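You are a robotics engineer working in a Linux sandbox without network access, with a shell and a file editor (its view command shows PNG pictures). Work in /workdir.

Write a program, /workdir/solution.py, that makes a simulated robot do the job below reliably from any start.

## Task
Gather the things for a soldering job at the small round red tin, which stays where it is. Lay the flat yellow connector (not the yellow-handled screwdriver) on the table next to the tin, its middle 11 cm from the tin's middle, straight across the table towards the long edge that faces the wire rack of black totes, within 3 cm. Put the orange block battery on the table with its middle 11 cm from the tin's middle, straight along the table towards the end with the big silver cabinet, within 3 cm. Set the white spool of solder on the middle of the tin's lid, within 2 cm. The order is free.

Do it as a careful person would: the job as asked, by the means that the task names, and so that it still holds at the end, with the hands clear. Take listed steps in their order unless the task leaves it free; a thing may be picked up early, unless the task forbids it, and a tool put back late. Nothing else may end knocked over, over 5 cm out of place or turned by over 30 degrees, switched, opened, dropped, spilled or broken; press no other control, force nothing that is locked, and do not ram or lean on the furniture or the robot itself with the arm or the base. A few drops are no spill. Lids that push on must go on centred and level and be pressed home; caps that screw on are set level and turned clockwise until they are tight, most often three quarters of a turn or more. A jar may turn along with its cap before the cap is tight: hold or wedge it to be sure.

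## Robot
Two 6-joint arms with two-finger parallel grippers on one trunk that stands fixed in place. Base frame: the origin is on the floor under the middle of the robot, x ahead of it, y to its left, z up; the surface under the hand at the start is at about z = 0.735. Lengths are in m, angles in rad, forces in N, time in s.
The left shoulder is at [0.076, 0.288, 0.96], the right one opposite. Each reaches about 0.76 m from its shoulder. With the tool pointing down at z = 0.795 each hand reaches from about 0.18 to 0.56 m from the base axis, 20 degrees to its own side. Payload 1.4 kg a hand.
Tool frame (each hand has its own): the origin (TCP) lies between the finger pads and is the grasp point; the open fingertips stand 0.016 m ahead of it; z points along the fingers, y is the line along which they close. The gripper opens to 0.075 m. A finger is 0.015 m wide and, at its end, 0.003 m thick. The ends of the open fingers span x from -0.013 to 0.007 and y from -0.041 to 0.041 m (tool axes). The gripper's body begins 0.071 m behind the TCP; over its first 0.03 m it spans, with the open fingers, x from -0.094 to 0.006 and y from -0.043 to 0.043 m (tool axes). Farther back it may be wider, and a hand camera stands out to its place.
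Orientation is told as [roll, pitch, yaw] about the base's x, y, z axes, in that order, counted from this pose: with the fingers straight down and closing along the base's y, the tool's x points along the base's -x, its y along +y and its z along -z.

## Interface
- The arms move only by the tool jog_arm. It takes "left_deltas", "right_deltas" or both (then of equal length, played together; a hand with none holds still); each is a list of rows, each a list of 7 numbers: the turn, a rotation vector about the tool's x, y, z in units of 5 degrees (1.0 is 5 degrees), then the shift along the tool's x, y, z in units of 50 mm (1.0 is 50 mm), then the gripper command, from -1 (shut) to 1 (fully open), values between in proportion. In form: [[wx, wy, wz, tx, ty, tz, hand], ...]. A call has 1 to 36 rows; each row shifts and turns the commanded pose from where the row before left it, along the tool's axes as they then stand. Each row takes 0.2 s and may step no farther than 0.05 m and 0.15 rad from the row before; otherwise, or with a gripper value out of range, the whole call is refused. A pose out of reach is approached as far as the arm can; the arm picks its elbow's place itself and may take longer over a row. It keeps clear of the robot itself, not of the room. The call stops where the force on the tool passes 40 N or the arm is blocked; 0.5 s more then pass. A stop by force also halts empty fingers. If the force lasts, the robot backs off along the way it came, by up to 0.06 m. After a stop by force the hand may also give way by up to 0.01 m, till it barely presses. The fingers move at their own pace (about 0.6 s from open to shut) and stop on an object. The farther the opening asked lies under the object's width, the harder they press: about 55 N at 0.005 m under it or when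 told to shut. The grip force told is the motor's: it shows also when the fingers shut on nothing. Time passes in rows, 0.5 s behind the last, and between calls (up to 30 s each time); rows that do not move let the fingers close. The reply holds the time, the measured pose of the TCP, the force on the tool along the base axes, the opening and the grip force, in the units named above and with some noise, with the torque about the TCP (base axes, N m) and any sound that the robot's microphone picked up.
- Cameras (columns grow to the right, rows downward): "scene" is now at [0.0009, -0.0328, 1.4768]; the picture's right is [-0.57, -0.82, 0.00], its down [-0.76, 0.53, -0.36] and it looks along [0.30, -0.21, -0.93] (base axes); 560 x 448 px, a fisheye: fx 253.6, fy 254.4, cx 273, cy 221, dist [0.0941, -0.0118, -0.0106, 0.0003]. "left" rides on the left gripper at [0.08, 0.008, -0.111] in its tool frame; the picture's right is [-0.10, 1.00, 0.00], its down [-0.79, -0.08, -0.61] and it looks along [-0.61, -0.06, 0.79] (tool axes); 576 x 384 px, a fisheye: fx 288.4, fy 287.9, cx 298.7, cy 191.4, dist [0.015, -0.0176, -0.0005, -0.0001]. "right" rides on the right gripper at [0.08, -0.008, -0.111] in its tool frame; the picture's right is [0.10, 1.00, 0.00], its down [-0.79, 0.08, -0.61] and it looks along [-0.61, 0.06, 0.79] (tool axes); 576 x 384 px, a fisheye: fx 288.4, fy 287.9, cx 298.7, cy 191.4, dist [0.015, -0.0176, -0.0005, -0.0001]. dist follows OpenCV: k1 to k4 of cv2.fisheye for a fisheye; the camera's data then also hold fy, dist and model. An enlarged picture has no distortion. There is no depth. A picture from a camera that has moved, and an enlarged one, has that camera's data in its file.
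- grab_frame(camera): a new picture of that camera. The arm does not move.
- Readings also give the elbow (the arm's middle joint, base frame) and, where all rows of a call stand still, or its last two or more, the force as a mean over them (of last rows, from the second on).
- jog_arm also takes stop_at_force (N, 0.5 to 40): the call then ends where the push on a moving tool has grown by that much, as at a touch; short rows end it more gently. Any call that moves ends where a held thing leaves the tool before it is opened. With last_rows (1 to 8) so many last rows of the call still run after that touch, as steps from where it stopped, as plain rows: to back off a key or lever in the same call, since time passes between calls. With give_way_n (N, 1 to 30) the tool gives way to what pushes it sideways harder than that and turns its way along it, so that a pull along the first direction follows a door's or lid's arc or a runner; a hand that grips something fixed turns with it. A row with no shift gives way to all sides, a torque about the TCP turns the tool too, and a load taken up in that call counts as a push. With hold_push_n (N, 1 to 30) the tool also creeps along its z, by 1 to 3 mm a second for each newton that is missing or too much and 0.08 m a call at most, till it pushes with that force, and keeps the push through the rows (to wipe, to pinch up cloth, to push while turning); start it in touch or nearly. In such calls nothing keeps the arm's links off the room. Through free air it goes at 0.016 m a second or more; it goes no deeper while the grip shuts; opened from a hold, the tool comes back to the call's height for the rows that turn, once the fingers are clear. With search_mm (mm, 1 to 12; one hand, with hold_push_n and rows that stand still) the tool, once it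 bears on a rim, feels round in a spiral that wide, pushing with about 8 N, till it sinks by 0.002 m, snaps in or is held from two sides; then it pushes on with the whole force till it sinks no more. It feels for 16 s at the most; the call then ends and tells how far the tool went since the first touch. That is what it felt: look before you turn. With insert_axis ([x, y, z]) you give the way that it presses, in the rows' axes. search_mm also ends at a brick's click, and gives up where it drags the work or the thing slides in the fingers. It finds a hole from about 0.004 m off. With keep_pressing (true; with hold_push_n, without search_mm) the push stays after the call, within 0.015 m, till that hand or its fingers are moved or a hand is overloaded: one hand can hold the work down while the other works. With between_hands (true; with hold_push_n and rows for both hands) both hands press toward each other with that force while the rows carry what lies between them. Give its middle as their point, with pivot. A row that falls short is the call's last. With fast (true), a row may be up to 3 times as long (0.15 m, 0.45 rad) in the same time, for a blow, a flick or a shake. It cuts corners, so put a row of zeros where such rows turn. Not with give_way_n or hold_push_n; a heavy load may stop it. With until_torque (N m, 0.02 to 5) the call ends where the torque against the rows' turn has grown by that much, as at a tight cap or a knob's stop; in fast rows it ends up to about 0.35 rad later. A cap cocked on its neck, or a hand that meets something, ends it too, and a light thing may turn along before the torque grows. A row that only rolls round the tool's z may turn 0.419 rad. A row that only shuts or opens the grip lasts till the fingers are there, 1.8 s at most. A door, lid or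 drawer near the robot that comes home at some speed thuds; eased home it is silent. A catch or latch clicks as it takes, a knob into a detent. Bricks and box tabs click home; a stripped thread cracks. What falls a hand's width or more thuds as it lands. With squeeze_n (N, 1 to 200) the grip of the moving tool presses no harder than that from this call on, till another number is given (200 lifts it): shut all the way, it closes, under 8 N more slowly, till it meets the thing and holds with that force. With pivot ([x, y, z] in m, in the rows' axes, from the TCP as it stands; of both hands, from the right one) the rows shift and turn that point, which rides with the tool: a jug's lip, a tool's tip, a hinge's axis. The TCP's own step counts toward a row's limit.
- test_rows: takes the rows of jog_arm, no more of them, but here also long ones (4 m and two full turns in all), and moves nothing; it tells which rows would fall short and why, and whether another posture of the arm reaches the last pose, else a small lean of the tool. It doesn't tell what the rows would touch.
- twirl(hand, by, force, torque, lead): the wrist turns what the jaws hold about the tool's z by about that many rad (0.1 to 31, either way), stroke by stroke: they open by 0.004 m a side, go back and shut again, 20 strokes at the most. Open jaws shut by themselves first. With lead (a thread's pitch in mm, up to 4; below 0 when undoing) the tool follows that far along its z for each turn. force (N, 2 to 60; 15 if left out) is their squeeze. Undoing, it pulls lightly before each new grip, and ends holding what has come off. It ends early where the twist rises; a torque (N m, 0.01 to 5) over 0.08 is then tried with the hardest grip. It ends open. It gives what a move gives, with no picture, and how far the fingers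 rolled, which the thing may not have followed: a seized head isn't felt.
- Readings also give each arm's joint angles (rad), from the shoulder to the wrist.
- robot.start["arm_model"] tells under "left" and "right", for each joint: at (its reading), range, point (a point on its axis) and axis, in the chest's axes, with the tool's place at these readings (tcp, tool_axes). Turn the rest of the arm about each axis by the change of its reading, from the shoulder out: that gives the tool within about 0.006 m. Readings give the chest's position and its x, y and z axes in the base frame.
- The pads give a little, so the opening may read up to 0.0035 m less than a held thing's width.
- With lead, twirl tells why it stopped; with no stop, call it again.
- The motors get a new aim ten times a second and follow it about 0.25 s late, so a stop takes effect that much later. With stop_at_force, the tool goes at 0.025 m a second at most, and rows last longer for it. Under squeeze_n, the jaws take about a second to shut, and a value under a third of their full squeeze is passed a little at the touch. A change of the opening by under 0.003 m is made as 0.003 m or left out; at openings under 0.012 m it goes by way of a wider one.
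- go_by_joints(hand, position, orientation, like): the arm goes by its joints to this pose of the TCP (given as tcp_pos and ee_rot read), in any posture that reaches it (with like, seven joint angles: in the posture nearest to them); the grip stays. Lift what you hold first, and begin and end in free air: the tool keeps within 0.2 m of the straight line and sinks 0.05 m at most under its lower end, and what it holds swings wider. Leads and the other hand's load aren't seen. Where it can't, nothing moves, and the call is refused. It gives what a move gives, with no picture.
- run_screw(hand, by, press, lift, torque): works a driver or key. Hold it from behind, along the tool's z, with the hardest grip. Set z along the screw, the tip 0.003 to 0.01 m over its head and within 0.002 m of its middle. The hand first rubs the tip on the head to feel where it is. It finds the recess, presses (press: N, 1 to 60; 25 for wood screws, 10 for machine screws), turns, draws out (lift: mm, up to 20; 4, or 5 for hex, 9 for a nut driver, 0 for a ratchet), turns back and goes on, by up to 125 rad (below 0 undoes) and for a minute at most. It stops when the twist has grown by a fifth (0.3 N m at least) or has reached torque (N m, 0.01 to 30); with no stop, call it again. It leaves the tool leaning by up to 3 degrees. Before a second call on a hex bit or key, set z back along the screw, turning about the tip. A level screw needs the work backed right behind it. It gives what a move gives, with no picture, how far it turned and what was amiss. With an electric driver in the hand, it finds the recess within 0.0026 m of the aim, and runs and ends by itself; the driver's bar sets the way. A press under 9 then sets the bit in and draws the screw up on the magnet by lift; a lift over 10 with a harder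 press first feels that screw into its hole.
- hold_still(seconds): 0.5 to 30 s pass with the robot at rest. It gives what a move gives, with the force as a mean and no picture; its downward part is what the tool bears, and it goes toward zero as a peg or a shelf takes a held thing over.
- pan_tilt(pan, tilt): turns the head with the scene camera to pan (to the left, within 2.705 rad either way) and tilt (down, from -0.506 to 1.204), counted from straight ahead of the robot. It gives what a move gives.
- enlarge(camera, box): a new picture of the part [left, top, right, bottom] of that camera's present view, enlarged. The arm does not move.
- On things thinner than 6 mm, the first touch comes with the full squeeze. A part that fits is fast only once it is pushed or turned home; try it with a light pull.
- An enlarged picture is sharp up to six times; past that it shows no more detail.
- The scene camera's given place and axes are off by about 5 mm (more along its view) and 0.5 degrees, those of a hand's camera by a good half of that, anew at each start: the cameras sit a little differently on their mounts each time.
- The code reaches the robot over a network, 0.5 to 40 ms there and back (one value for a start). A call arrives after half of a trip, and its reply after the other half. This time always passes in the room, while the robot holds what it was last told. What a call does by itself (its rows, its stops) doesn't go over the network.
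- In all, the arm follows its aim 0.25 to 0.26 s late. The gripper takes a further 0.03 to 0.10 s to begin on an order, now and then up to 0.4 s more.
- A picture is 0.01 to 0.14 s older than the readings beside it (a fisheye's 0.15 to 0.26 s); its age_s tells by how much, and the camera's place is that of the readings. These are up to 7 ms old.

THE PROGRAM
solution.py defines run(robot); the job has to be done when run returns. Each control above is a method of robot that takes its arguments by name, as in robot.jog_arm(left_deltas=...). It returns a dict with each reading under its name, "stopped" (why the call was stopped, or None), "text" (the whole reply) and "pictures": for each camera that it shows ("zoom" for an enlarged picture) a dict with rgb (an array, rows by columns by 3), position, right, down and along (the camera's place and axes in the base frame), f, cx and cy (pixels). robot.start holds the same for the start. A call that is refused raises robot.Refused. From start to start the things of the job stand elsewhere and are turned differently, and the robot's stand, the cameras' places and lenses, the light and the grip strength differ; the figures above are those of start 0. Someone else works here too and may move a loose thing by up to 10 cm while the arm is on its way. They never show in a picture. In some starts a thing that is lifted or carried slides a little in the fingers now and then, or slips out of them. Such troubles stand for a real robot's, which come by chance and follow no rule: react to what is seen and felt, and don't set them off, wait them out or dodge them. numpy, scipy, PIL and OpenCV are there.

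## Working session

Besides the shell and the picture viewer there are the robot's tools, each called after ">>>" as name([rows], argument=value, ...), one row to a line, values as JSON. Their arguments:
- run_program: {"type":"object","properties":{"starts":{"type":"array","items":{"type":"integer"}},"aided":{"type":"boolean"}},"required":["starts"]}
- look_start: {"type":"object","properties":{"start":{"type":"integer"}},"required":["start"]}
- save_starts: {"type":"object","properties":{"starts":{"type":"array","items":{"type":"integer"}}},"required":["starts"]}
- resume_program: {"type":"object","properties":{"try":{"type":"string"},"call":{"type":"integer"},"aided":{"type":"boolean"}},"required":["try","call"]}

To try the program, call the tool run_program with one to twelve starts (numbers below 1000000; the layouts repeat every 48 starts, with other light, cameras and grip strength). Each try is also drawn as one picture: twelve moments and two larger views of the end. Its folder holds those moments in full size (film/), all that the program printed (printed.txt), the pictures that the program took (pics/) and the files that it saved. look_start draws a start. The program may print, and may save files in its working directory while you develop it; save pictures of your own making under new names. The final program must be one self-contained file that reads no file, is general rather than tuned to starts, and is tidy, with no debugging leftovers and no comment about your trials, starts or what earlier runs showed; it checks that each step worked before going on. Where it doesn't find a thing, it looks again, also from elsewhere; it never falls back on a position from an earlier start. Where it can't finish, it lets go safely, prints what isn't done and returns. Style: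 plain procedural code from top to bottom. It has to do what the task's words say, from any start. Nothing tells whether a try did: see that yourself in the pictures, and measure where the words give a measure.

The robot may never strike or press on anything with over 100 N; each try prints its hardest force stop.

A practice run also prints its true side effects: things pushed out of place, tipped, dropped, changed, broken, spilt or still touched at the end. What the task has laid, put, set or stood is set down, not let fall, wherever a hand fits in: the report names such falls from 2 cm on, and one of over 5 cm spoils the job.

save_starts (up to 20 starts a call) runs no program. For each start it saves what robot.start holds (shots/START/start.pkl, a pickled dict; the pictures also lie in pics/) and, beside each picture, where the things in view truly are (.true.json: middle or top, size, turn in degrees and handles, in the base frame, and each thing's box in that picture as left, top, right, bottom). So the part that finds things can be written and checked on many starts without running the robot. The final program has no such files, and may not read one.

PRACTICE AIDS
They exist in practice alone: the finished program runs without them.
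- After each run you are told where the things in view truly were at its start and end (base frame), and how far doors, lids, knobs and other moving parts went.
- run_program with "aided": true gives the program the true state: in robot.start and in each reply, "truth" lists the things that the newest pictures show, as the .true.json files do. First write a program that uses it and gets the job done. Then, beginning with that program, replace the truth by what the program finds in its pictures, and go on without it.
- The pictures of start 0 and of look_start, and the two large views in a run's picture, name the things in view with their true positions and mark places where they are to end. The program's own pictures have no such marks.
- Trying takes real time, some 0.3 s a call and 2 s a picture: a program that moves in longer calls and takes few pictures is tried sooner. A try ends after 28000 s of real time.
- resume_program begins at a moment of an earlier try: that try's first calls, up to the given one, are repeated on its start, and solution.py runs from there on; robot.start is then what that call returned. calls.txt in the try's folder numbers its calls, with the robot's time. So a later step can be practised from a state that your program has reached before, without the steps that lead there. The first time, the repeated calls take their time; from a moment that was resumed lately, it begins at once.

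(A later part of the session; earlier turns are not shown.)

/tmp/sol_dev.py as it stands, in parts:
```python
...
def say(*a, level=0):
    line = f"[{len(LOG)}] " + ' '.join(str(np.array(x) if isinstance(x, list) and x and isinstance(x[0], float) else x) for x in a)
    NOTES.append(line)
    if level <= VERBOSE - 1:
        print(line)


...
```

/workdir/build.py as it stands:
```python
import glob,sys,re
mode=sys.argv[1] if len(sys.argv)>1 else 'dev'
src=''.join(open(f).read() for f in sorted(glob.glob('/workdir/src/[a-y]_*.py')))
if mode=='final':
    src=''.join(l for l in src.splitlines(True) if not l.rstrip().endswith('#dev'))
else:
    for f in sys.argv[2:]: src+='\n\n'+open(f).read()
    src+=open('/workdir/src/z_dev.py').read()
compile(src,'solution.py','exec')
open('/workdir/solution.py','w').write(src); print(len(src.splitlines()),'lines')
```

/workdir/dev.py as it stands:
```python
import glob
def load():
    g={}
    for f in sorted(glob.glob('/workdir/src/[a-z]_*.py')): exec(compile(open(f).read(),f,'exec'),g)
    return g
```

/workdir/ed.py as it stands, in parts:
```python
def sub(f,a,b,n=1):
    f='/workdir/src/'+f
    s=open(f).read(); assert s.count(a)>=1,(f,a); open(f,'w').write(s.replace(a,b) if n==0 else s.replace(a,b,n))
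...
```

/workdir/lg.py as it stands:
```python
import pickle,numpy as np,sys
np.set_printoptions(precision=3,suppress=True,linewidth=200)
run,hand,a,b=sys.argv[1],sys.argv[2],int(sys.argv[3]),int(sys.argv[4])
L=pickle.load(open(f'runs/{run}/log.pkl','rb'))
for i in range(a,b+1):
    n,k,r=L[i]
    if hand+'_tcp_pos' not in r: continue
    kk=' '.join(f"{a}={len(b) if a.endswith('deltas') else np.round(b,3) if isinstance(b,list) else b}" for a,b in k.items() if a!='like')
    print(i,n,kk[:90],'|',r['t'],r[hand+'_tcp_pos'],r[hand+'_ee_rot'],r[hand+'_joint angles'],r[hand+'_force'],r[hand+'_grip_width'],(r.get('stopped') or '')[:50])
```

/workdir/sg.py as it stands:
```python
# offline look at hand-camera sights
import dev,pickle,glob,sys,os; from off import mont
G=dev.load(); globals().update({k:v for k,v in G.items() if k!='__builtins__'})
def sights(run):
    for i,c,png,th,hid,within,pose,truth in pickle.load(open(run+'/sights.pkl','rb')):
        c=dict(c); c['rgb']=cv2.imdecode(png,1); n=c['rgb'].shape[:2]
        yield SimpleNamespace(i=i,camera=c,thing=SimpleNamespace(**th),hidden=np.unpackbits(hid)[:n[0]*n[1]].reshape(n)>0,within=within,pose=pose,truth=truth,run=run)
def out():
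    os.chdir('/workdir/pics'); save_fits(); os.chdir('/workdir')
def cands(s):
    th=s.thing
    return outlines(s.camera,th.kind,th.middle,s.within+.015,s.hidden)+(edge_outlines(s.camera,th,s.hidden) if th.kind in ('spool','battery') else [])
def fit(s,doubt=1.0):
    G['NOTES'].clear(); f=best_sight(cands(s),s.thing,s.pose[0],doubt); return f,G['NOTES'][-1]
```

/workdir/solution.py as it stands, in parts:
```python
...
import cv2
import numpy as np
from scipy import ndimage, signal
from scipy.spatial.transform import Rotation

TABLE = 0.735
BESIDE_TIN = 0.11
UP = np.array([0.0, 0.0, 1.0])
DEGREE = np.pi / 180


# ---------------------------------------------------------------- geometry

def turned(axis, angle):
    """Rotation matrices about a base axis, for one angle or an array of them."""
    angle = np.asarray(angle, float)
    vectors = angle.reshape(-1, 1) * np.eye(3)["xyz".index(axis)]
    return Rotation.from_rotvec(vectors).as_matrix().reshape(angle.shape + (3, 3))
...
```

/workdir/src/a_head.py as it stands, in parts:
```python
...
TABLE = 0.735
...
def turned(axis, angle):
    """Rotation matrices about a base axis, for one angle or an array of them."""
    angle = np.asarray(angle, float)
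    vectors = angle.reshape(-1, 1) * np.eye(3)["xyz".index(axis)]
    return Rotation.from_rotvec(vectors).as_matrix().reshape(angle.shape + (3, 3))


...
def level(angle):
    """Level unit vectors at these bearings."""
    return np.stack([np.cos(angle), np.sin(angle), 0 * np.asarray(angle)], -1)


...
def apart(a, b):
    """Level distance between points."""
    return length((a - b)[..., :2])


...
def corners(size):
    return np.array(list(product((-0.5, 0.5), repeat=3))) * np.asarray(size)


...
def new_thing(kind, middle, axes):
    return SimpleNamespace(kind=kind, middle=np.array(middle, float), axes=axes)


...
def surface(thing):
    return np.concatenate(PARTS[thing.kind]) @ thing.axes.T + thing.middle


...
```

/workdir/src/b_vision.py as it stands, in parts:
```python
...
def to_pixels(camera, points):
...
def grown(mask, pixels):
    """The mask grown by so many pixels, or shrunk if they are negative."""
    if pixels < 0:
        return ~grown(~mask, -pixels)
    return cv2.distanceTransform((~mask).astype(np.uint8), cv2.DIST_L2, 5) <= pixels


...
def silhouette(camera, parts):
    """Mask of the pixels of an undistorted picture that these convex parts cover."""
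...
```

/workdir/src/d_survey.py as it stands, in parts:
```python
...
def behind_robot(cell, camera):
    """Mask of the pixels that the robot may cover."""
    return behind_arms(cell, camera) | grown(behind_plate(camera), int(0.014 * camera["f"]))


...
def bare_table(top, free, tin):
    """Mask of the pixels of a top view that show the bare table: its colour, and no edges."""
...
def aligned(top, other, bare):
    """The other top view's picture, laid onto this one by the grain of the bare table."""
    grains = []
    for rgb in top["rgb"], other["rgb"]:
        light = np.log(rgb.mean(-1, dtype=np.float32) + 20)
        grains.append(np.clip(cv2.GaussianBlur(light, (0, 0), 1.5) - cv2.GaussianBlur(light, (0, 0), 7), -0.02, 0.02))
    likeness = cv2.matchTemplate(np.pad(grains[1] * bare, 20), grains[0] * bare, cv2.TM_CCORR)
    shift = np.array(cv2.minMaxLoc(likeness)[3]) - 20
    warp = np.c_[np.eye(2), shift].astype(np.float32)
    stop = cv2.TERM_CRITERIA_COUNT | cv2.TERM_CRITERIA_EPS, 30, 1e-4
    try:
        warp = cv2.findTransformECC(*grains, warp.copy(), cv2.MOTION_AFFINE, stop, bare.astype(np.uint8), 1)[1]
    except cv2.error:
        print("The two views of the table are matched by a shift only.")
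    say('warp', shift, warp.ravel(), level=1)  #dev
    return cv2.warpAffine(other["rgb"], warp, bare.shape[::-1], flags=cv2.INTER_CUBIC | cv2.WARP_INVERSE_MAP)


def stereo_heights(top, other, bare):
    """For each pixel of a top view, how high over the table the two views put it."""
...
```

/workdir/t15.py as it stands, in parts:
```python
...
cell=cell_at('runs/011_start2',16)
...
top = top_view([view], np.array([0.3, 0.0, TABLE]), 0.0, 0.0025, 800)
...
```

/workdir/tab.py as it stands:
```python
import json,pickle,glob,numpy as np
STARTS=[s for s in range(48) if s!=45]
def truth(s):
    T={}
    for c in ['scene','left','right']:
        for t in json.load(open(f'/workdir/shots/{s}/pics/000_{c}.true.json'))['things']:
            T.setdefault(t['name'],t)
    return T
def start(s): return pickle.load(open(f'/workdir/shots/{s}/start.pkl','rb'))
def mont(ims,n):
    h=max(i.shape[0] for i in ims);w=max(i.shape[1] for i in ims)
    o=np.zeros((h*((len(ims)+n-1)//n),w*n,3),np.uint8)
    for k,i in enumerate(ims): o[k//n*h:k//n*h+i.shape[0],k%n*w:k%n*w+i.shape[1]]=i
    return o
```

```bash
cd /workdir && sed -n 183,225p runs/020_start54/notes.txt | cut -c1-180; python lg.py 020_start54 right 259 272 | cut -c1-230; cat raw.py sv.py
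```

```text
[260]    ease [2.  0.9 9.4] [ 0.7 -0.3 -0.6] lead [-1.3 -3.8 -9. ] [6.3 2.6 1. ]
[261]    ease [-0.8 -1.5 -1. ] [ 0.1 -0.3  0.1] lead [-0.5 -2.3 -8. ] [-5.7 -2.9  2.3]
[263]   saw connector (0.37, 'colour', array([-3.7,  0.1,  2.5, -0.1,  0.4, -0.3,  0.8,  0. ,  2.2]))
[263]   saw connector (0.36, 'colour', array([-3.7,  0.1,  2.5, -0.1,  0.4, -0.3,  0.8,  0. ,  2.2]))
[263]   unseen connector hidden
[263]    ease [-24.8  -7.   26.1] [-1.   4.9  0.1] lead [-0.4 -2.3 -7.8] [-7.5 -3.3  1.1]
[264]    ease [ -7.5  -2.3 -14.3] [-0.9  2.4  0.1] lead [7.2 0.  6.5] [ 2.7  1.5 -0.4]
[265]    ease [10.1  3.5 13.2] [ 1.3 -2.8 -0.4] lead [-2.9 -3.5 -6.7] [-11.   -4.3   1.7]
[266]    ease [-3.2 -2.9 -5.3] [-0.7  0.8 -0.1] lead [ 0.4 -0.6 -1.4] [-13.1  -5.2   2.6]
[267]    ease [-2.1 -0.9 -4.9] [-0.4  0.1  0.1] lead [2.5 0.3 3.5] [-5.4 -0.9  0.1]
[268]    ease [ -4.8  -2.2 -13. ] [-1.   2.   0.1] lead [ 7.4  2.5 16.5] [ 8.6  3.9 -2.8]
[269]    ease [12.6  4.8 28.9] [ 2.  -3.6  0.2] lead [ -5.2  -2.3 -12.4] [5.1 2.5 0.7]
[270]    ease [ -5.5  -1.6 -13.9] [-0.8  1.8  0.1] lead [ 0.3 -0.7  1.4] [-0.6 -0.1  0.5]
[271] SETBACK the right hand did not get to its place
[279] find scene spool [ 225.2 -163.7  750.5] yaw 1  err [11.2 14.3] trueyaw 102.0 1.0
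[280] find scene tin [417.4 -85.5 764.5] yaw 0  err [ 7.4 14.5] trueyaw -90.0 0.94
[281] find scene battery [ 424.6 -192.2  759. ] yaw 121  err [ 8.6 16.8] trueyaw 120.0 0.99
[282] find scene connector [711.5 -37.7 746. ] yaw -13  err [-1.5 17.3] trueyaw -104.0 1.0
[282]   off connector [184.2  46.9   0. ]
[282]   off battery [6.3 3.3 0. ]
[282]   off spool [-192.2  -78.2  -59. ]
[294] warp [16 -4] [ 1.   0.  16.9  0.   1.  -1.3]
[294] plan connector right cost 8.8 (place 1.1) [687.5 -35.1 755.3] head 11 tilt 51 bank -10 pad [-16.6   0.    8. ] open 54 gaps [17.2 15.9 15.2] spare 3 -> [ 514.2 -104.1  759.5]
[297]   saw connector (0.41, 'colour', array([-5. , 12.4, 14.1,  3.7, -2.8,  2.2,  1. , -1.9,  1.4]))
[297]   saw connector (0.42, 'colour', array([-9.4, 13.3, 10.3,  3.1, -4.4,  2.3,  1.9, -2.7,  2.4]))
[297]   unseen connector in sight
[299]   saw connector (0.41, 'colour', array([-5.2, 12.1, 14.1,  3.6, -2.8,  2.1,  1.1, -2.4,  1.4]))
[299]   saw connector (0.42, 'colour', array([-9.4, 13.2, 10.3,  3.1, -4.5,  2.3,  1.9, -2.7,  2.4]))
[299]   unseen connector in sight
[299] SETBACK the connector is not where it was
[307] find scene spool [ 225.2 -163.6  750.5] yaw 3  err [11.2 14.4] trueyaw 102.0 1.0
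[308] find scene tin [417.4 -85.8 764.5] yaw 13  err [ 7.4 14.2] trueyaw -90.0 0.94
[309] find scene battery [ 424.6 -192.3  759. ] yaw 121  err [ 8.6 16.7] trueyaw 120.0 0.97
[310] find scene connector [711.6 -37.7 746. ] yaw -13  err [-1.4 17.3] trueyaw -104.0 1.0
[310]   off connector [184.2  47.2   0. ]
[310]   off battery [6.2 3.6 0. ]
[310]   off spool [-192.2  -77.7  -59. ]
[322] warp [17 -4] [ 1.   0.  17.6 -0.   1.  -1.1]
[322] plan connector right cost 9.5 (place 1.1) [687.5 -35.2 755.3] head 11 tilt 51 bank -10 pad [-16.6  -0.    8. ] open 54 gaps [17.5 15.1 15.2] spare 3 -> [ 514.2 -104.4  759.5]
[325]   saw connector (0.42, 'colour', array([-5.1, 12.8, 14.1,  3.6, -2.8,  2.1,  1.1, -2. ,  1.3]))
[325]   saw connector (0.45, 'colour', array([-9.6, 13.2, 10.5,  3.1, -4.4,  2.3,  2. , -2.7,  2.3]))
[325]   error [-9.6 13.2 10.5] [ 3.1 -4.4  2.3]
[325] plan connector right cost 13.0 (place 0.9) [678.6 -37.2 755.3] head 13 tilt 51 bank 10 pad [-27.7   0.    8. ] open 54 gaps [16.6 12.1 12.5] spare 5 -> [ 503.5 -109.6  760.2]
259 jog_arm right_deltas=15 | 404.6 [0.6561, -0.0588, 0.7953] [0.139, -0.67, -0.093] [0.403, 1.307, 0.0, 0.579, 0.592, 1.742, 0.387] [6.3, 2.6, 1.0] 0.054 
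260 jog_arm right_deltas=2 | 405.5 [0.6533, -0.0612, 0.7849] [0.126, -0.67, -0.073] [0.403, 1.295, 0.0, 0.642, 0.545, 1.744, 0.374] [-5.7, -2.9, 2.3] 0.054 
261 hold_still seconds=0.5 | 406.6 [0.6532, -0.0612, 0.7847] [0.126, -0.668, -0.073] [0.403, 1.295, 0.0, 0.642, 0.545, 1.744, 0.374] [-7.5, -3.3, 1.1] 0.054 
263 jog_arm right_deltas=7 | 408.8 [0.6705, -0.0565, 0.7443] [0.131, -0.712, -0.073] [0.401, 1.48, 0.0, 0.447, 0.511, 1.754, 0.361] [2.7, 1.5, -0.4] 0.054 
264 jog_arm right_deltas=3 | 410.1 [0.6881, -0.0507, 0.7718] [0.192, -0.801, -0.122] [0.401, 1.421, 0.0, 0.513, 0.407, 1.759, 0.361] [-11.0, -4.3, 1.7] 0.054 
265 jog_arm right_deltas=4 | 411.4 [0.6748, -0.0571, 0.7533] [0.138, -0.74, -0.08] [0.401, 1.433, 0.0, 0.525, 0.452, 1.759, 0.354] [-13.1, -5.2, 2.6] 0.054 
266 jog_arm right_deltas=2 | 412.4 [0.6759, -0.0551, 0.7537] [0.145, -0.751, -0.082] [0.403, 1.429, 0.0, 0.534, 0.435, 1.759, 0.354] [-5.4, -0.9, 0.1] 0.054 
267 jog_arm right_deltas=2 | 413.3 [0.6732, -0.0564, 0.7456] [0.129, -0.719, -0.072] [0.401, 1.497, 0.0, 0.414, 0.522, 1.754, 0.356] [8.6, 3.9, -2.8] 0.054 
268 jog_arm right_deltas=3 | 414.5 [0.6906, -0.0494, 0.7875] [0.211, -0.813, -0.125] [0.4, 1.391, 0.0, 0.52, 0.408, 1.747, 0.358] [5.1, 2.5, 0.7] 0.054 
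269 jog_arm right_deltas=6 | 416.3 [0.6725, -0.0558, 0.7447] [0.133, -0.723, -0.075] [0.403, 1.478, 0.0, 0.457, 0.494, 1.756, 0.358] [-0.6, -0.1, 0.5] 0.054 
270 jog_arm right_deltas=3 | 417.5 [0.6809, -0.0529, 0.7683] [0.171, -0.772, -0.104] [0.401, 1.41, 0.0, 0.531, 0.433, 1.756, 0.361] [-12.3, -6.4, 1.5] 0.054 
271 jog_arm right_deltas=8 | 419.6 [0.6777, -0.0552, 0.8456] [0.173, -0.772, -0.104] [0.4, 1.309, 0.0, 0.428, 0.635, 1.754, 0.36] [2.5, 1.6, 0.7] 0.054 
272 jog_arm right_deltas=12 | 422.7 [0.5442, -0.1112, 1.1107] [0.147, -0.734, -0.08] [0.4, 0.723, 0.0, 0.405, 1.285, 1.749, 0.356] [-4.4, -2.6, -4.4] 0.075 
# python raw.py run:i,i,... : raw sights with expected outline (magenta) and hidden (blue)
from sg import *
ims=[]
for a in sys.argv[1:]:
    run,ids=a.split(':'); ids=[int(i) for i in ids.split(',')]
    for s in sights('runs/'+run):
        if s.i in ids:
            im=s.camera['rgb'].copy(); 
            e=s.hidden&~grown(s.hidden,-2); im[e]=(0,0,255)
            for part in shape_of(s.thing):
                cv2.polylines(im,[cv2.convexHull(to_pixels(s.camera,part).round().astype(np.int32))],True,(255,0,255),1)
            im=cv2.resize(im,(420,420),interpolation=cv2.INTER_AREA); cv2.putText(im,f'{run[-2:]}:{s.i}',(5,20),0,.6,(255,255,0),2); ims.append(im)
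n=min(4,len(ims)); o=np.zeros((420*((len(ims)+n-1)//n),420*n,3),np.uint8)
for k,im in enumerate(ims): o[k//n*420:k//n*420+420,k%n*420:k%n*420+420]=im
cv2.imwrite('pics/a.jpg',o[...,::-1])
# python sv.py doubt run:i,i,... : refit and show these sights (raw when nothing is found)
from sg import *
for a in sys.argv[2:]:
    run,ids=a.split(':'); ids=[int(i) for i in ids.split(',')]
    for s in sights('runs/'+run):
        if s.i in ids:
            G['LOG'].append(0); n=len(G['FITS']); t=time.time(); r=fit(s,float(sys.argv[1])); print(len(G['LOG']),run,s.i,r[1],'hid %.2f'%share(s.hidden,silhouette(s.camera,shape_of(s.thing))),'%.1fs'%(time.time()-t))
            if len(G['FITS'])==n:
                draw_fit([(SimpleNamespace(camera=s.camera,hidden=s.hidden,patch=np.ones_like(s.hidden),shows='colour',rim=s.camera['along'][None]),s.thing)])
out()
```

```bash
cd /workdir && python - <<'E'
import pickle
L=pickle.load(open('runs/020_start54/log.pkl','rb'))
rows=L[263][1]['right_deltas']
open('solution.py','w').write(f'''
import numpy as np
rows=np.array({rows})
def show(r): print(r['t'], r['right_tcp_pos'], r['right_joint angles'][1:5], r['right_force'])
def watch(robot,n):
    for _ in range(n): show(robot.jog_arm(right_deltas=[[0,0,0,0,0,0,rows[0,6]]]))
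def run(robot):
    show(robot.jog_arm(right_deltas=rows.tolist())); watch(robot,5)
    back=rows[::-1]*[-1,-1,-1,-1,-1,-1,1]
    print('back'); show(robot.jog_arm(right_deltas=back.tolist())); watch(robot,3)
    slow=np.repeat(rows*[.5,.5,.5,.5,.5,.5,1],2,0)
    print('slow'); show(robot.jog_arm(right_deltas=slow.tolist())); watch(robot,4)
    print('back'); show(robot.jog_arm(right_deltas=back.tolist())); watch(robot,3)
    slow=np.repeat(rows*[.25,.25,.25,.25,.25,.25,1],4,0)
    print('slower'); show(robot.jog_arm(right_deltas=slow.tolist())); watch(robot,4)
''')
E
```

```text
(no output)
```

>>> resume_program(try="020_start54", call=261)

```text
start 54: the program ran to its end; ended at 436 s after 24 calls; force stops 0; side effects: none; picture: runs/023_start54/film.png
truly, at the start (base frame, m): thermocouple connector middle [0.713, -0.055, 0.746], turned -104.0 degrees; work table top [0.59, -0.2, 0.735], turned -90.0 degrees; block battery middle [0.372, 0.074, 0.759], turned 117.0 degrees; solder spool middle [0.214, -0.178, 0.75], turned 102.0 degrees; flux tin lid middle [0.41, -0.1, 0.788], turned -90.0 degrees; flux tin middle [0.41, -0.1, 0.763], turned -90.0 degrees; rubber grommet middle [0.379, 0.275, 0.738], turned -90.0 degrees; splice connector middle [0.325, 0.32, 0.74], turned -70.0 degrees; motor connector middle [0.525, -0.314, 0.745], turned -90.0 degrees; data plug middle [0.526, 0.235, 0.739], turned -90.0 degrees; usb cable middle [0.461, 0.325, 0.737]; power adapter middle [0.606, 0.052, 0.749], turned 60.0 degrees; stepper motor middle [0.63, -0.055, 0.764], turned -80.0 degrees; usb plug middle [0.658, 0.11, 0.738], turned -80.0 degrees; laptop lid middle [0.408, 0.467, 0.871], turned to 107.0 degrees (shut 0.0, open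 135.0); blower rotor middle [0.225, 0.442, 1.144], turned to 0.0 degrees (shut 0.0, open 360.0)
truly, at the end (base frame, m): thermocouple connector middle [0.713, -0.055, 0.746], turned -104.0 degrees; work table top [0.59, -0.2, 0.735], turned -90.0 degrees; block battery middle [0.416, -0.209, 0.759], turned 120.0 degrees; solder spool middle [0.214, -0.178, 0.75], turned 102.0 degrees; flux tin lid middle [0.41, -0.1, 0.788], turned -90.0 degrees; stepper motor middle [0.623, -0.065, 0.764], turned -77.0 degrees; power adapter middle [0.606, 0.052, 0.749], turned 60.0 degrees; usb plug middle [0.658, 0.11, 0.738], turned -80.0 degrees; flux tin middle [0.41, -0.1, 0.763], turned -90.0 degrees; motor connector middle [0.525, -0.314, 0.745], turned -90.0 degrees; screwdriver middle [0.639, -0.403, 0.747], turned -160.0 degrees; blower rotor middle [0.225, 0.442, 1.144], turned to 0.0 degrees (shut 0.0, open 360.0); rubber grommet middle [0.379, 0.275, 0.738], turned -90.0 degrees; usb cable middle [0.461, 0.325, 0.737]
truly, parts that move: laptop lid turns from 0 (shut) to 135 (open) degrees: 107 at the start, 107 to 107 on the way, 107 at the end; blower rotor turns from 0 (shut) to 360 (open) degrees: 0 at the start, 0 to 0 on the way, 0 at the end; carton lid turns from 0 (shut) to 150 (open) degrees: -0 at the start, -0 to -0 on the way, -0 at the end
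408.5 [0.6785, -0.0533, 0.756] [1.454, 0.0, 0.478, 0.461] [8.0, 3.4, -0.3]
409.2 [0.6767, -0.0542, 0.7496] [1.475, 0.0, 0.456, 0.478] [6.1, 3.3, -0.9]
410.0 [0.6748, -0.055, 0.7466] [1.475, 0.0, 0.463, 0.48] [6.4, 2.9, -0.5]
410.7 [0.6748, -0.055, 0.7465] [1.475, 0.0, 0.463, 0.48] [6.2, 3.3, -1.2]
411.5 [0.6747, -0.0551, 0.7465] [1.475, 0.0, 0.463, 0.48] [6.2, 2.8, -1.2]
412.2 [0.6747, -0.0551, 0.7465] [1.475, 0.0, 0.464, 0.478] [5.7, 2.1, -0.4]
back
414.2 [0.6668, -0.0566, 0.7888] [1.293, 0.0, 0.663, 0.454] [-2.6, -1.3, -1.8]
414.9 [0.6523, -0.0629, 0.7775] [1.295, 0.0, 0.672, 0.517] [-10.0, -4.5, 1.3]
415.7 [0.6542, -0.062, 0.7806] [1.295, 0.0, 0.663, 0.518] [-10.4, -3.9, -0.2]
416.4 [0.6542, -0.062, 0.7807] [1.295, 0.0, 0.663, 0.518] [-9.9, -3.7, 0.5]
slow
419.8 [0.6763, -0.0547, 0.7512] [1.459, 0.0, 0.48, 0.468] [5.4, 2.9, -1.1]
420.5 [0.6752, -0.0552, 0.7495] [1.459, 0.0, 0.485, 0.468] [5.5, 1.8, 0.0]
421.3 [0.6752, -0.0552, 0.7495] [1.459, 0.0, 0.485, 0.468] [5.5, 2.2, 0.1]
422.0 [0.6752, -0.0552, 0.7495] [1.459, 0.0, 0.487, 0.468] [5.3, 2.8, -0.4]
422.8 [0.6751, -0.0553, 0.7494] [1.459, 0.0, 0.487, 0.468] [5.1, 3.4, -0.9]
back
424.7 [0.648, -0.0647, 0.7638] [1.319, 0.0, 0.665, 0.524] [-4.6, -2.2, -2.3]
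425.5 [0.6481, -0.0645, 0.7656] [1.318, 0.0, 0.661, 0.531] [-4.0, -2.2, -2.3]
426.2 [0.6482, -0.0644, 0.7658] [1.318, 0.0, 0.66, 0.531] [-4.2, -2.5, -2.0]
427.0 [0.6483, -0.0644, 0.766] [1.318, 0.0, 0.66, 0.531] [-3.7, -1.9, -1.2]
slower
433.1 [0.6724, -0.0561, 0.7419] [1.494, 0.0, 0.433, 0.506] [7.6, 2.9, -1.0]
433.9 [0.6716, -0.0562, 0.7394] [1.494, 0.0, 0.442, 0.499] [8.0, 2.3, -1.9]
434.6 [0.6716, -0.0562, 0.7394] [1.494, 0.0, 0.442, 0.499] [8.0, 3.4, -2.1]
435.4 [0.6716, -0.0562, 0.7394] [1.494, 0.0, 0.443, 0.499] [9.3, 2.9, -2.4]
436.1 [0.6716, -0.0562, 0.7395] [1.494, 0.0, 0.443, 0.499] [7.2, 2.8, -3.2]
```

```bash
cd /workdir && python sv.py 1 020_start54:115,171,297 && cp pics/fits.jpg pics/f1.jpg && python raw.py 020_start54:115,258,263 && python - <<'E'
import cv2,numpy as np
a=cv2.imread('pics/a.jpg'); f=cv2.imread('pics/f1.jpg'); print(a.shape,f.shape)
f=cv2.resize(f,(a.shape[1],int(f.shape[0]*a.shape[1]/f.shape[1])))
cv2.imwrite('pics/a.jpg',np.vstack([a,f]))
E
```

```text
1 020_start54 115 [1]   saw connector (0.38, 'colour', array([-4.1, 12.2, 14.6,  3.4, -2.8,  2.1,  0.8, -2.5,  1.3])) hid 0.18 0.1s
2 020_start54 115 [2]   saw connector (0.42, 'colour', array([-4.9, 13.2, 13.9,  3.2, -3.1,  2. ,  1. , -2.3,  1.3])) hid 0.00 0.1s
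3 020_start54 171 [3]   saw connector (0.39, 'colour', array([-4.6, 12.3, 14.6,  3.4, -2.8,  2.1,  0.9, -2.5,  1.3])) hid 0.16 0.1s
4 020_start54 171 [4]   saw connector (0.4, 'colour', array([-5.7, 12.9, 13.4,  3.1, -3.3,  2.2,  1.2, -2.6,  1.7])) hid 0.00 0.1s
5 020_start54 297 [5]   saw connector (0.41, 'colour', array([-5. , 12.4, 14.1,  3.7, -2.8,  2.2,  1. , -1.9,  1.4])) hid 0.17 0.1s
6 020_start54 297 [6]   saw connector (0.42, 'colour', array([-9.4, 13.3, 10.3,  3.1, -4.4,  2.3,  1.9, -2.7,  2.4])) hid 0.00 0.1s
(840, 1680, 3) (320, 1920, 3)
```

View /workdir/pics/a.jpg

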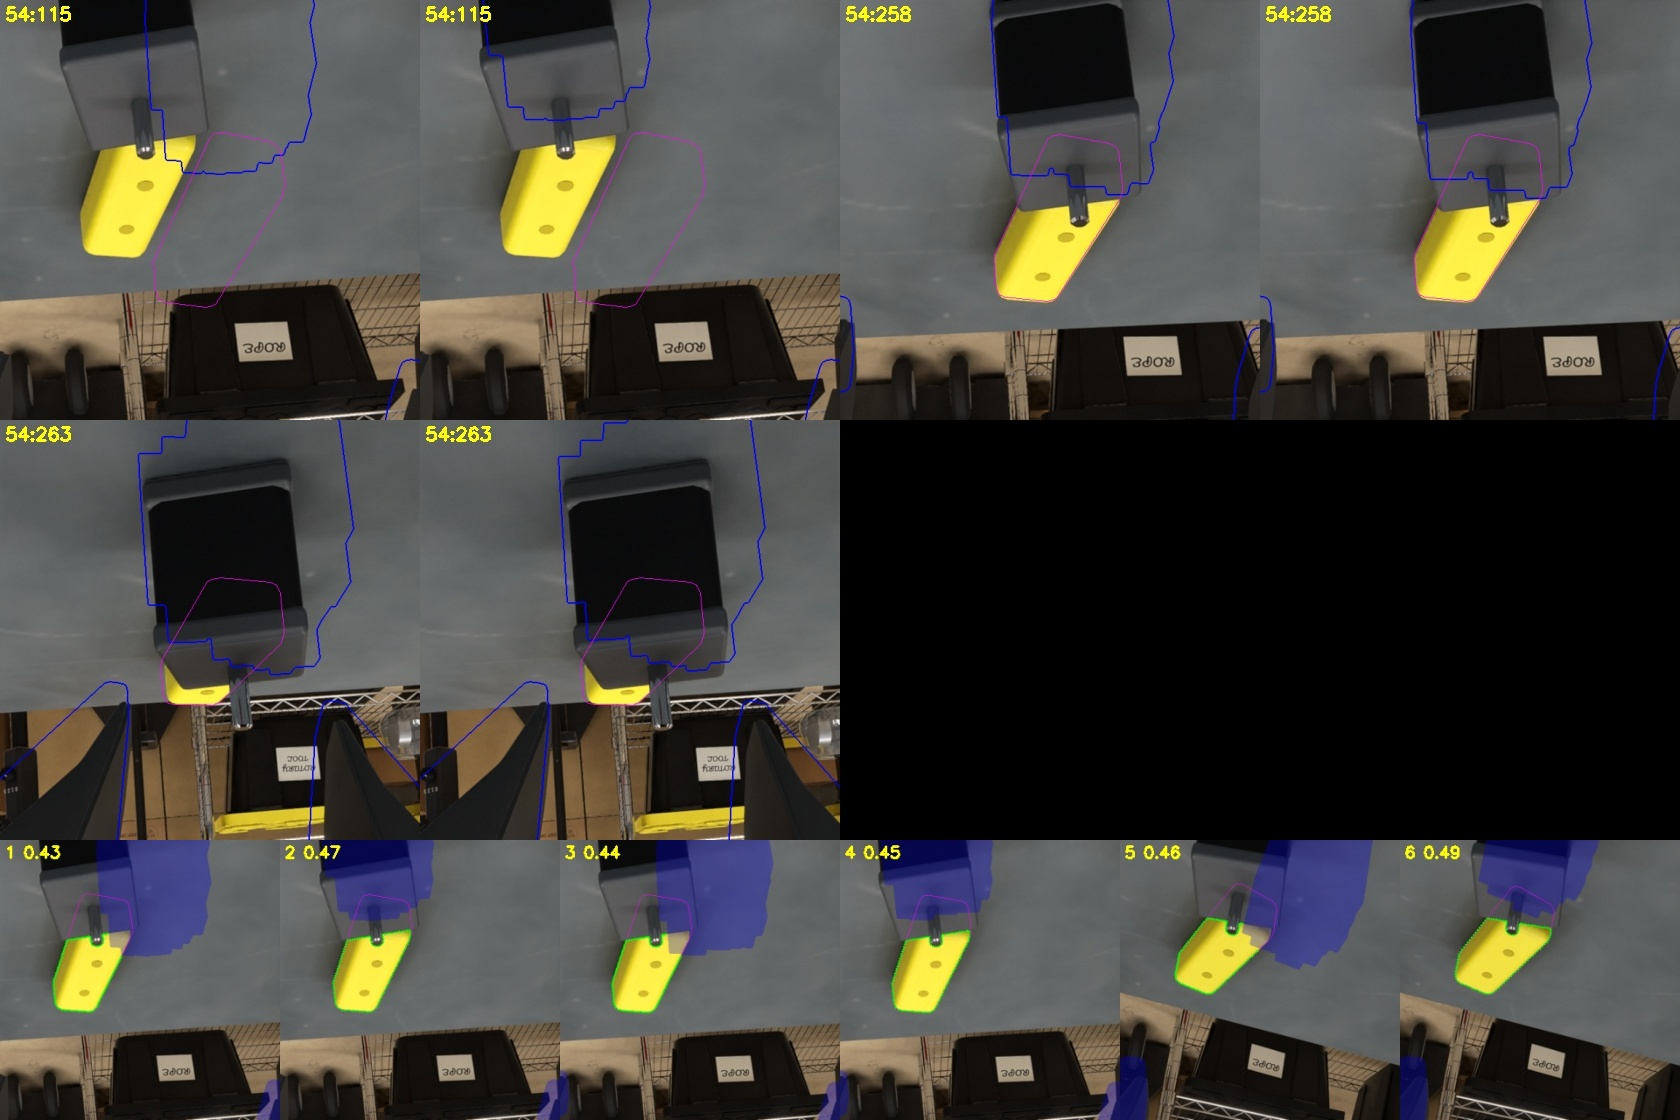

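```bash
cd /workdir && cat rep.py | head -40; cat > t21.py <<'E'
from rep import *
import tab,sys,pickle
ims=[]
for run in sys.argv[1:]:
    s=int(run.split('start')[1])
    v,keep=pickle.load(open(f'runs/{run}/pair.pkl','rb')); cell=SimpleNamespace(**v); top,other=keep['top'],keep['other']
    T=tab.truth(s%48); c=cell.things['connector']; tc=np.array(T['thermocouple connector']['centre']); y=np.radians(T['thermocouple connector']['yaw']+90)
    off=c.middle-(tc-0.0045*level(y)); st=np.array(T['stepper motor']['centre'])+off
    free = top["seen"] & other["seen"] & ~behind_robot(cell, top); bare=grown(bare_table(top,free,cell.things['tin']),-8)
    al=aligned(top,other,bare); grains=[]
    for rgb in top['rgb'],al:
        light = np.log(rgb.mean(-1, dtype=np.float32) + 20)
        grains.append(np.clip(cv2.GaussianBlur(light, (0, 0), 1.5) - cv2.GaussianBlur(light, (0, 0), 7), -0.02, 0.02))
    def blur(a): return cv2.resize(cv2.GaussianBlur(cv2.resize(a,(130,130),interpolation=cv2.INTER_AREA),(0,0),5),(1300,1300))
    m=bare.astype(np.float32)
    sc=np.array([blur(m*grains[0]*np.roll(grains[1],-d,1)) for d in range(-4,5)])
    nrm=np.sqrt(blur(m*grains[0]**2)*blur(m*grains[1]**2))+1e-12
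    k=sc.argmax(0).clip(1,7); i,j=np.indices(k.shape); a,b,cc=sc[k-1,i,j],sc[k,i,j],sc[k+1,i,j]
    d=k-4+(a-cc)/(2*(a-2*b+cc)-1e-20); q=b/nrm
    px=to_pixels(top,st).astype(int)
    H=stereo_heights(top,other,bare)
    def hh(t):
        mk=grown(silhouette(top,[surface(t)[surface(t)[:,2]>surface(t)[:,2].max()-.003]]),-1); return (np.median(H[mk])-(surface(t)[:,2].max()-TABLE))*1000
    stp=new_thing('x',st,turned('z',np.radians(T['stepper motor']['yaw']))); mk=silhouette(top,[corners([.03,.03,0])@stp.axes.T+[*st[:2],.777]])
    print(run,'local shift at stepper %.2f corr %.2f'%(d[px[1],px[0]],q[px[1],px[0]]),'stepper top bias %.1f'%((np.median(H[mk])-.042)*1000),{k:round(hh(t),1) for k,t in cell.things.items()}, 'baseline',apart(top['position'],other['position']), 'dz',(top['position']-other['position'])[2])
    im=cv2.applyColorMap(np.clip(d*40+128,0,255).astype(np.uint8),cv2.COLORMAP_TURBO)[...,::-1]; im[~bare]=top['rgb'][~bare]
    ims.append(cv2.resize(im,(520,520),interpolation=cv2.INTER_AREA))
cv2.imwrite('pics/a.jpg',np.vstack([np.hstack(ims[:3]),np.hstack(ims[3:])])[...,::-1])
E
python t21.py 020_start{76,54,62,69,58,60}
```

```text
import dev,os,sys,time,glob; from off import loadlog,mont
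G=dev.load(); globals().update({k:v for k,v in G.items() if k!='__builtins__'})
class Replay:
    def __init__(s,run,i=1):
        s.L=loadlog(run); s.i=i; s.start=s.L[0][2]; s.Refused=KeyError
        for n,k,r in s.L[:i]:
            for t in r.get('truth',[]): G['TRUTH'][t['name']]=t
    def __getattr__(s,n):
        def g(**k):
            if n=='enlarge':
                j=s.i; C=[]
                while j<len(s.L) and s.L[j][0] in('enlarge','grab_frame'):
                    if s.L[j][0]==n: C.append(s.L[j])
                    j+=1
                m,kk,r=min(C,key=lambda c:np.abs(np.array(c[1]['box'])-k['box']).sum())
            else:
                while s.L[s.i][0]!=n: s.i+=1
                m,kk,r=s.L[s.i]; s.i+=1
            for t in r.get('truth',[]): G['TRUTH'][t['name']]=t
            return r
        return g
def cell_at(run,i):
    """cell as it was after call i, with things from the truth unless given"""
    rb=Replay(run,i+1); cell=new_cell(rb); cell.readings=rb.L[i][2]['state']
    cell.command={h:read_pose(cell,h) for h in SIDE}
    return cell
020_start76 local shift at stepper -0.78 corr 0.80 stepper top bias 5.8 {'tin': np.float64(-2.5), 'spool': np.float64(3.2), 'battery': np.float64(0.5), 'connector': np.float64(-2.0)} baseline 0.09110104280413041 dz 0.0
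020_start54 local shift at stepper 0.20 corr 0.79 stepper top bias -9.5 {'tin': np.float64(-13.2), 'spool': np.float64(-6.7), 'battery': np.float64(-7.2), 'connector': np.float64(-8.5)} baseline 0.09654522256435064 dz -0.0006999999999999229
020_start62 local shift at stepper -0.33 corr 0.90 stepper top bias 0.7 {'tin': np.float64(2.0), 'spool': np.float64(1.2), 'battery': np.float64(1.9), 'connector': np.float64(-0.0)} baseline 0.09106184711502396 dz 0.0
020_start69 local shift at stepper -0.51 corr 0.94 stepper top bias 3.1 {'tin': np.float64(2.5), 'spool': np.float64(1.8), 'battery': np.float64(0.5), 'connector': np.float64(-12.1)} baseline 0.09089691963977657 dz 0.0
020_start58 local shift at stepper -0.34 corr 0.84 stepper top bias 5.5 {'tin': np.float64(2.5), 'spool': np.float64(4.7), 'battery': np.float64(7.0), 'connector': np.float64(1.5)} baseline 0.09089559945343889 dz 0.0
020_start60 local shift at stepper -0.44 corr 0.91 stepper top bias 3.1 {'tin': np.float64(-1.6), 'spool': np.float64(0.8), 'battery': np.float64(-0.4), 'connector': np.float64(2.5)} baseline 0.09100725245825192 dz 0.0
```

View /workdir/pics/a.jpg

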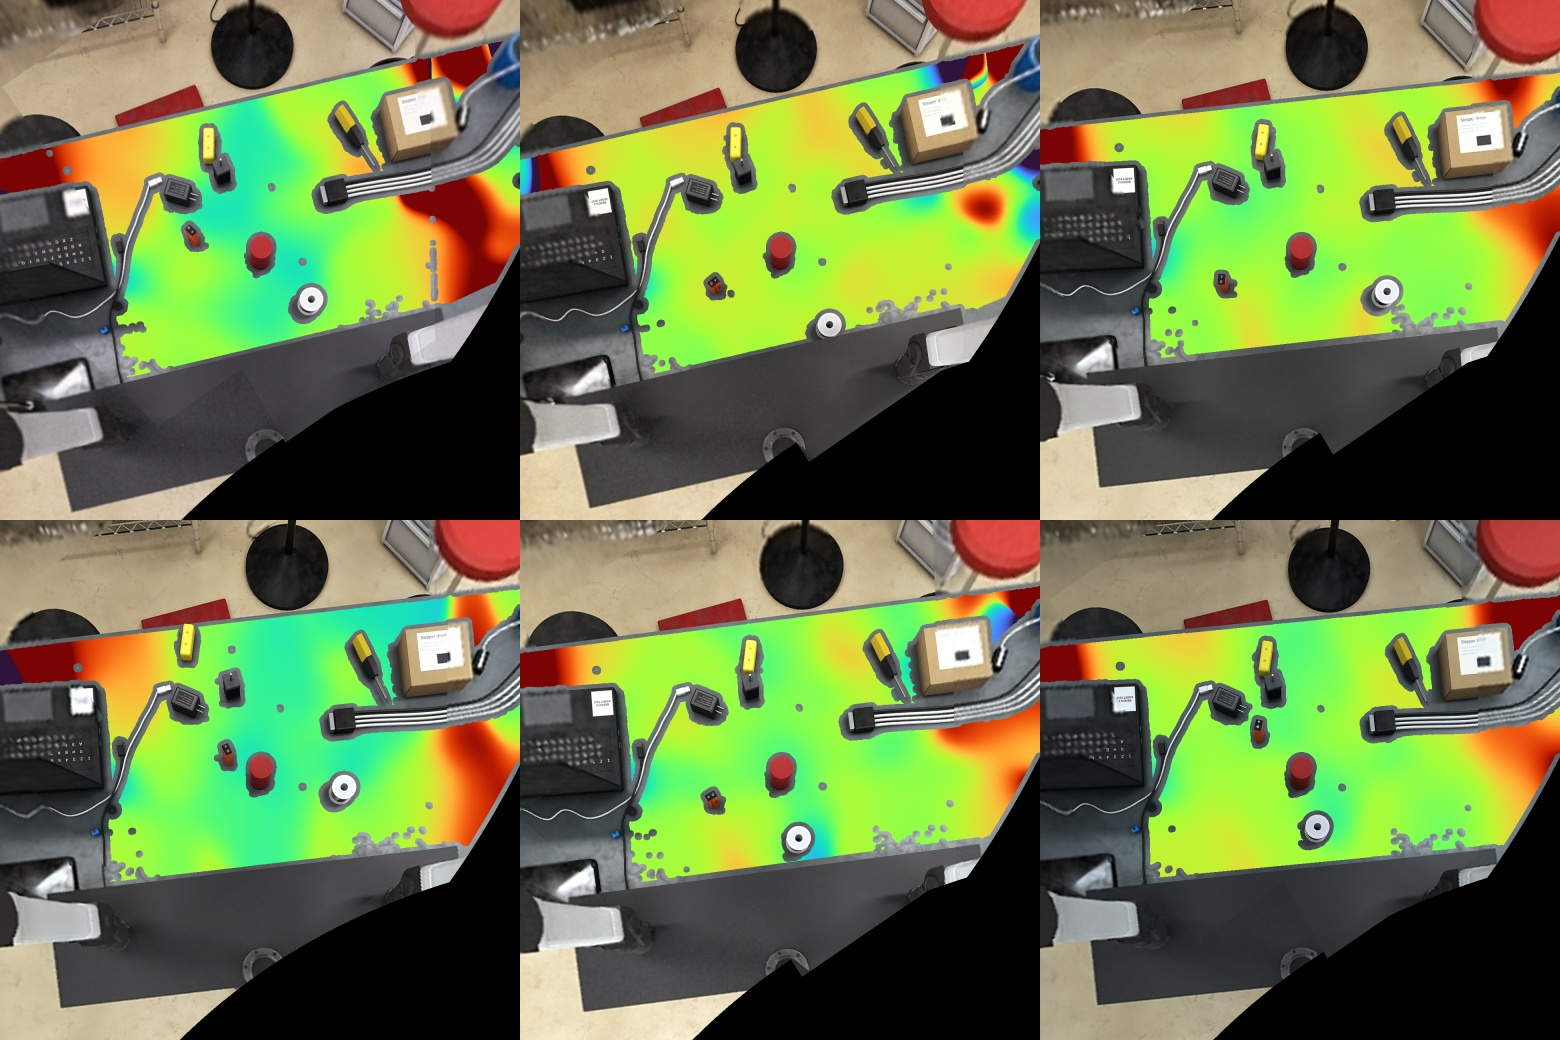

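```bash
cd /workdir && cat ed.py && python - <<'E'
from ed import *
sub('d_survey.py','''    warp = np.c_[np.eye(2), shift].astype(np.float32)
''','''    warp = np.eye(3, dtype=np.float32)
    warp[:2, 2] = shift
''')
sub('d_survey.py','''    shift = np.array(cv2.minMaxLoc(likeness)[3]) - 20
    warp = np.eye(3, dtype=np.float32)
    warp[:2, 2] = shift
''','''    warp = np.eye(3, dtype=np.float32)
    warp[:2, 2] = np.array(cv2.minMaxLoc(likeness)[3]) - 20
''')
sub('d_survey.py','cv2.MOTION_AFFINE','cv2.MOTION_HOMOGRAPHY')
sub('d_survey.py',"say('warp', shift, warp.ravel(), level=1)","say('warp', warp.ravel(), level=1)")
sub('d_survey.py','cv2.warpAffine(','cv2.warpPerspective(')
E
python build.py dev; time python t21.py 020_start{76,54,62,69,58,60} | sed 's/np.float64//g'
```

```text
def sub(f,a,b,n=1):
    f='/workdir/src/'+f
    s=open(f).read(); assert s.count(a)>=1,(f,a); open(f,'w').write(s.replace(a,b) if n==0 else s.replace(a,b,n))
def between(f,a,b,new):
    f='/workdir/src/'+f
    s=open(f).read(); i=s.index(a); j=s.index(b,i) if b else len(s); open(f,'w').write(s[:i]+new+s[j:])
1663 lines
020_start76 local shift at stepper -0.14 corr 0.80 stepper top bias 0.2 {'tin': (-7.1), 'spool': (0.7), 'battery': (-4.2), 'connector': (-6.0)} baseline 0.09110104280413041 dz 0.0
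020_start54 local shift at stepper 0.21 corr 0.79 stepper top bias -9.0 {'tin': (-14.1), 'spool': (-6.2), 'battery': (-7.6), 'connector': (-8.0)} baseline 0.09654522256435064 dz -0.0006999999999999229
020_start62 local shift at stepper -0.21 corr 0.90 stepper top bias 0.2 {'tin': (-0.2), 'spool': (1.2), 'battery': (1.9), 'connector': (-1.0)} baseline 0.09106184711502396 dz 0.0
020_start69 local shift at stepper -0.19 corr 0.95 stepper top bias 0.8 {'tin': (-3.3), 'spool': (0.3), 'battery': (-4.1), 'connector': (-6.0)} baseline 0.09089691963977657 dz 0.0
020_start58 local shift at stepper -0.20 corr 0.85 stepper top bias 5.0 {'tin': (1.2), 'spool': (1.8), 'battery': (5.2), 'connector': (0.5)} baseline 0.09089559945343889 dz 0.0
020_start60 local shift at stepper -0.11 corr 0.92 stepper top bias -0.2 {'tin': (-4.3), 'spool': (-5.1), 'battery': (-5.1), 'connector': (-2.0)} baseline 0.09100725245825192 dz 0.0
real	0m19.177s
user	0m17.921s
sys	0m2.668s
```

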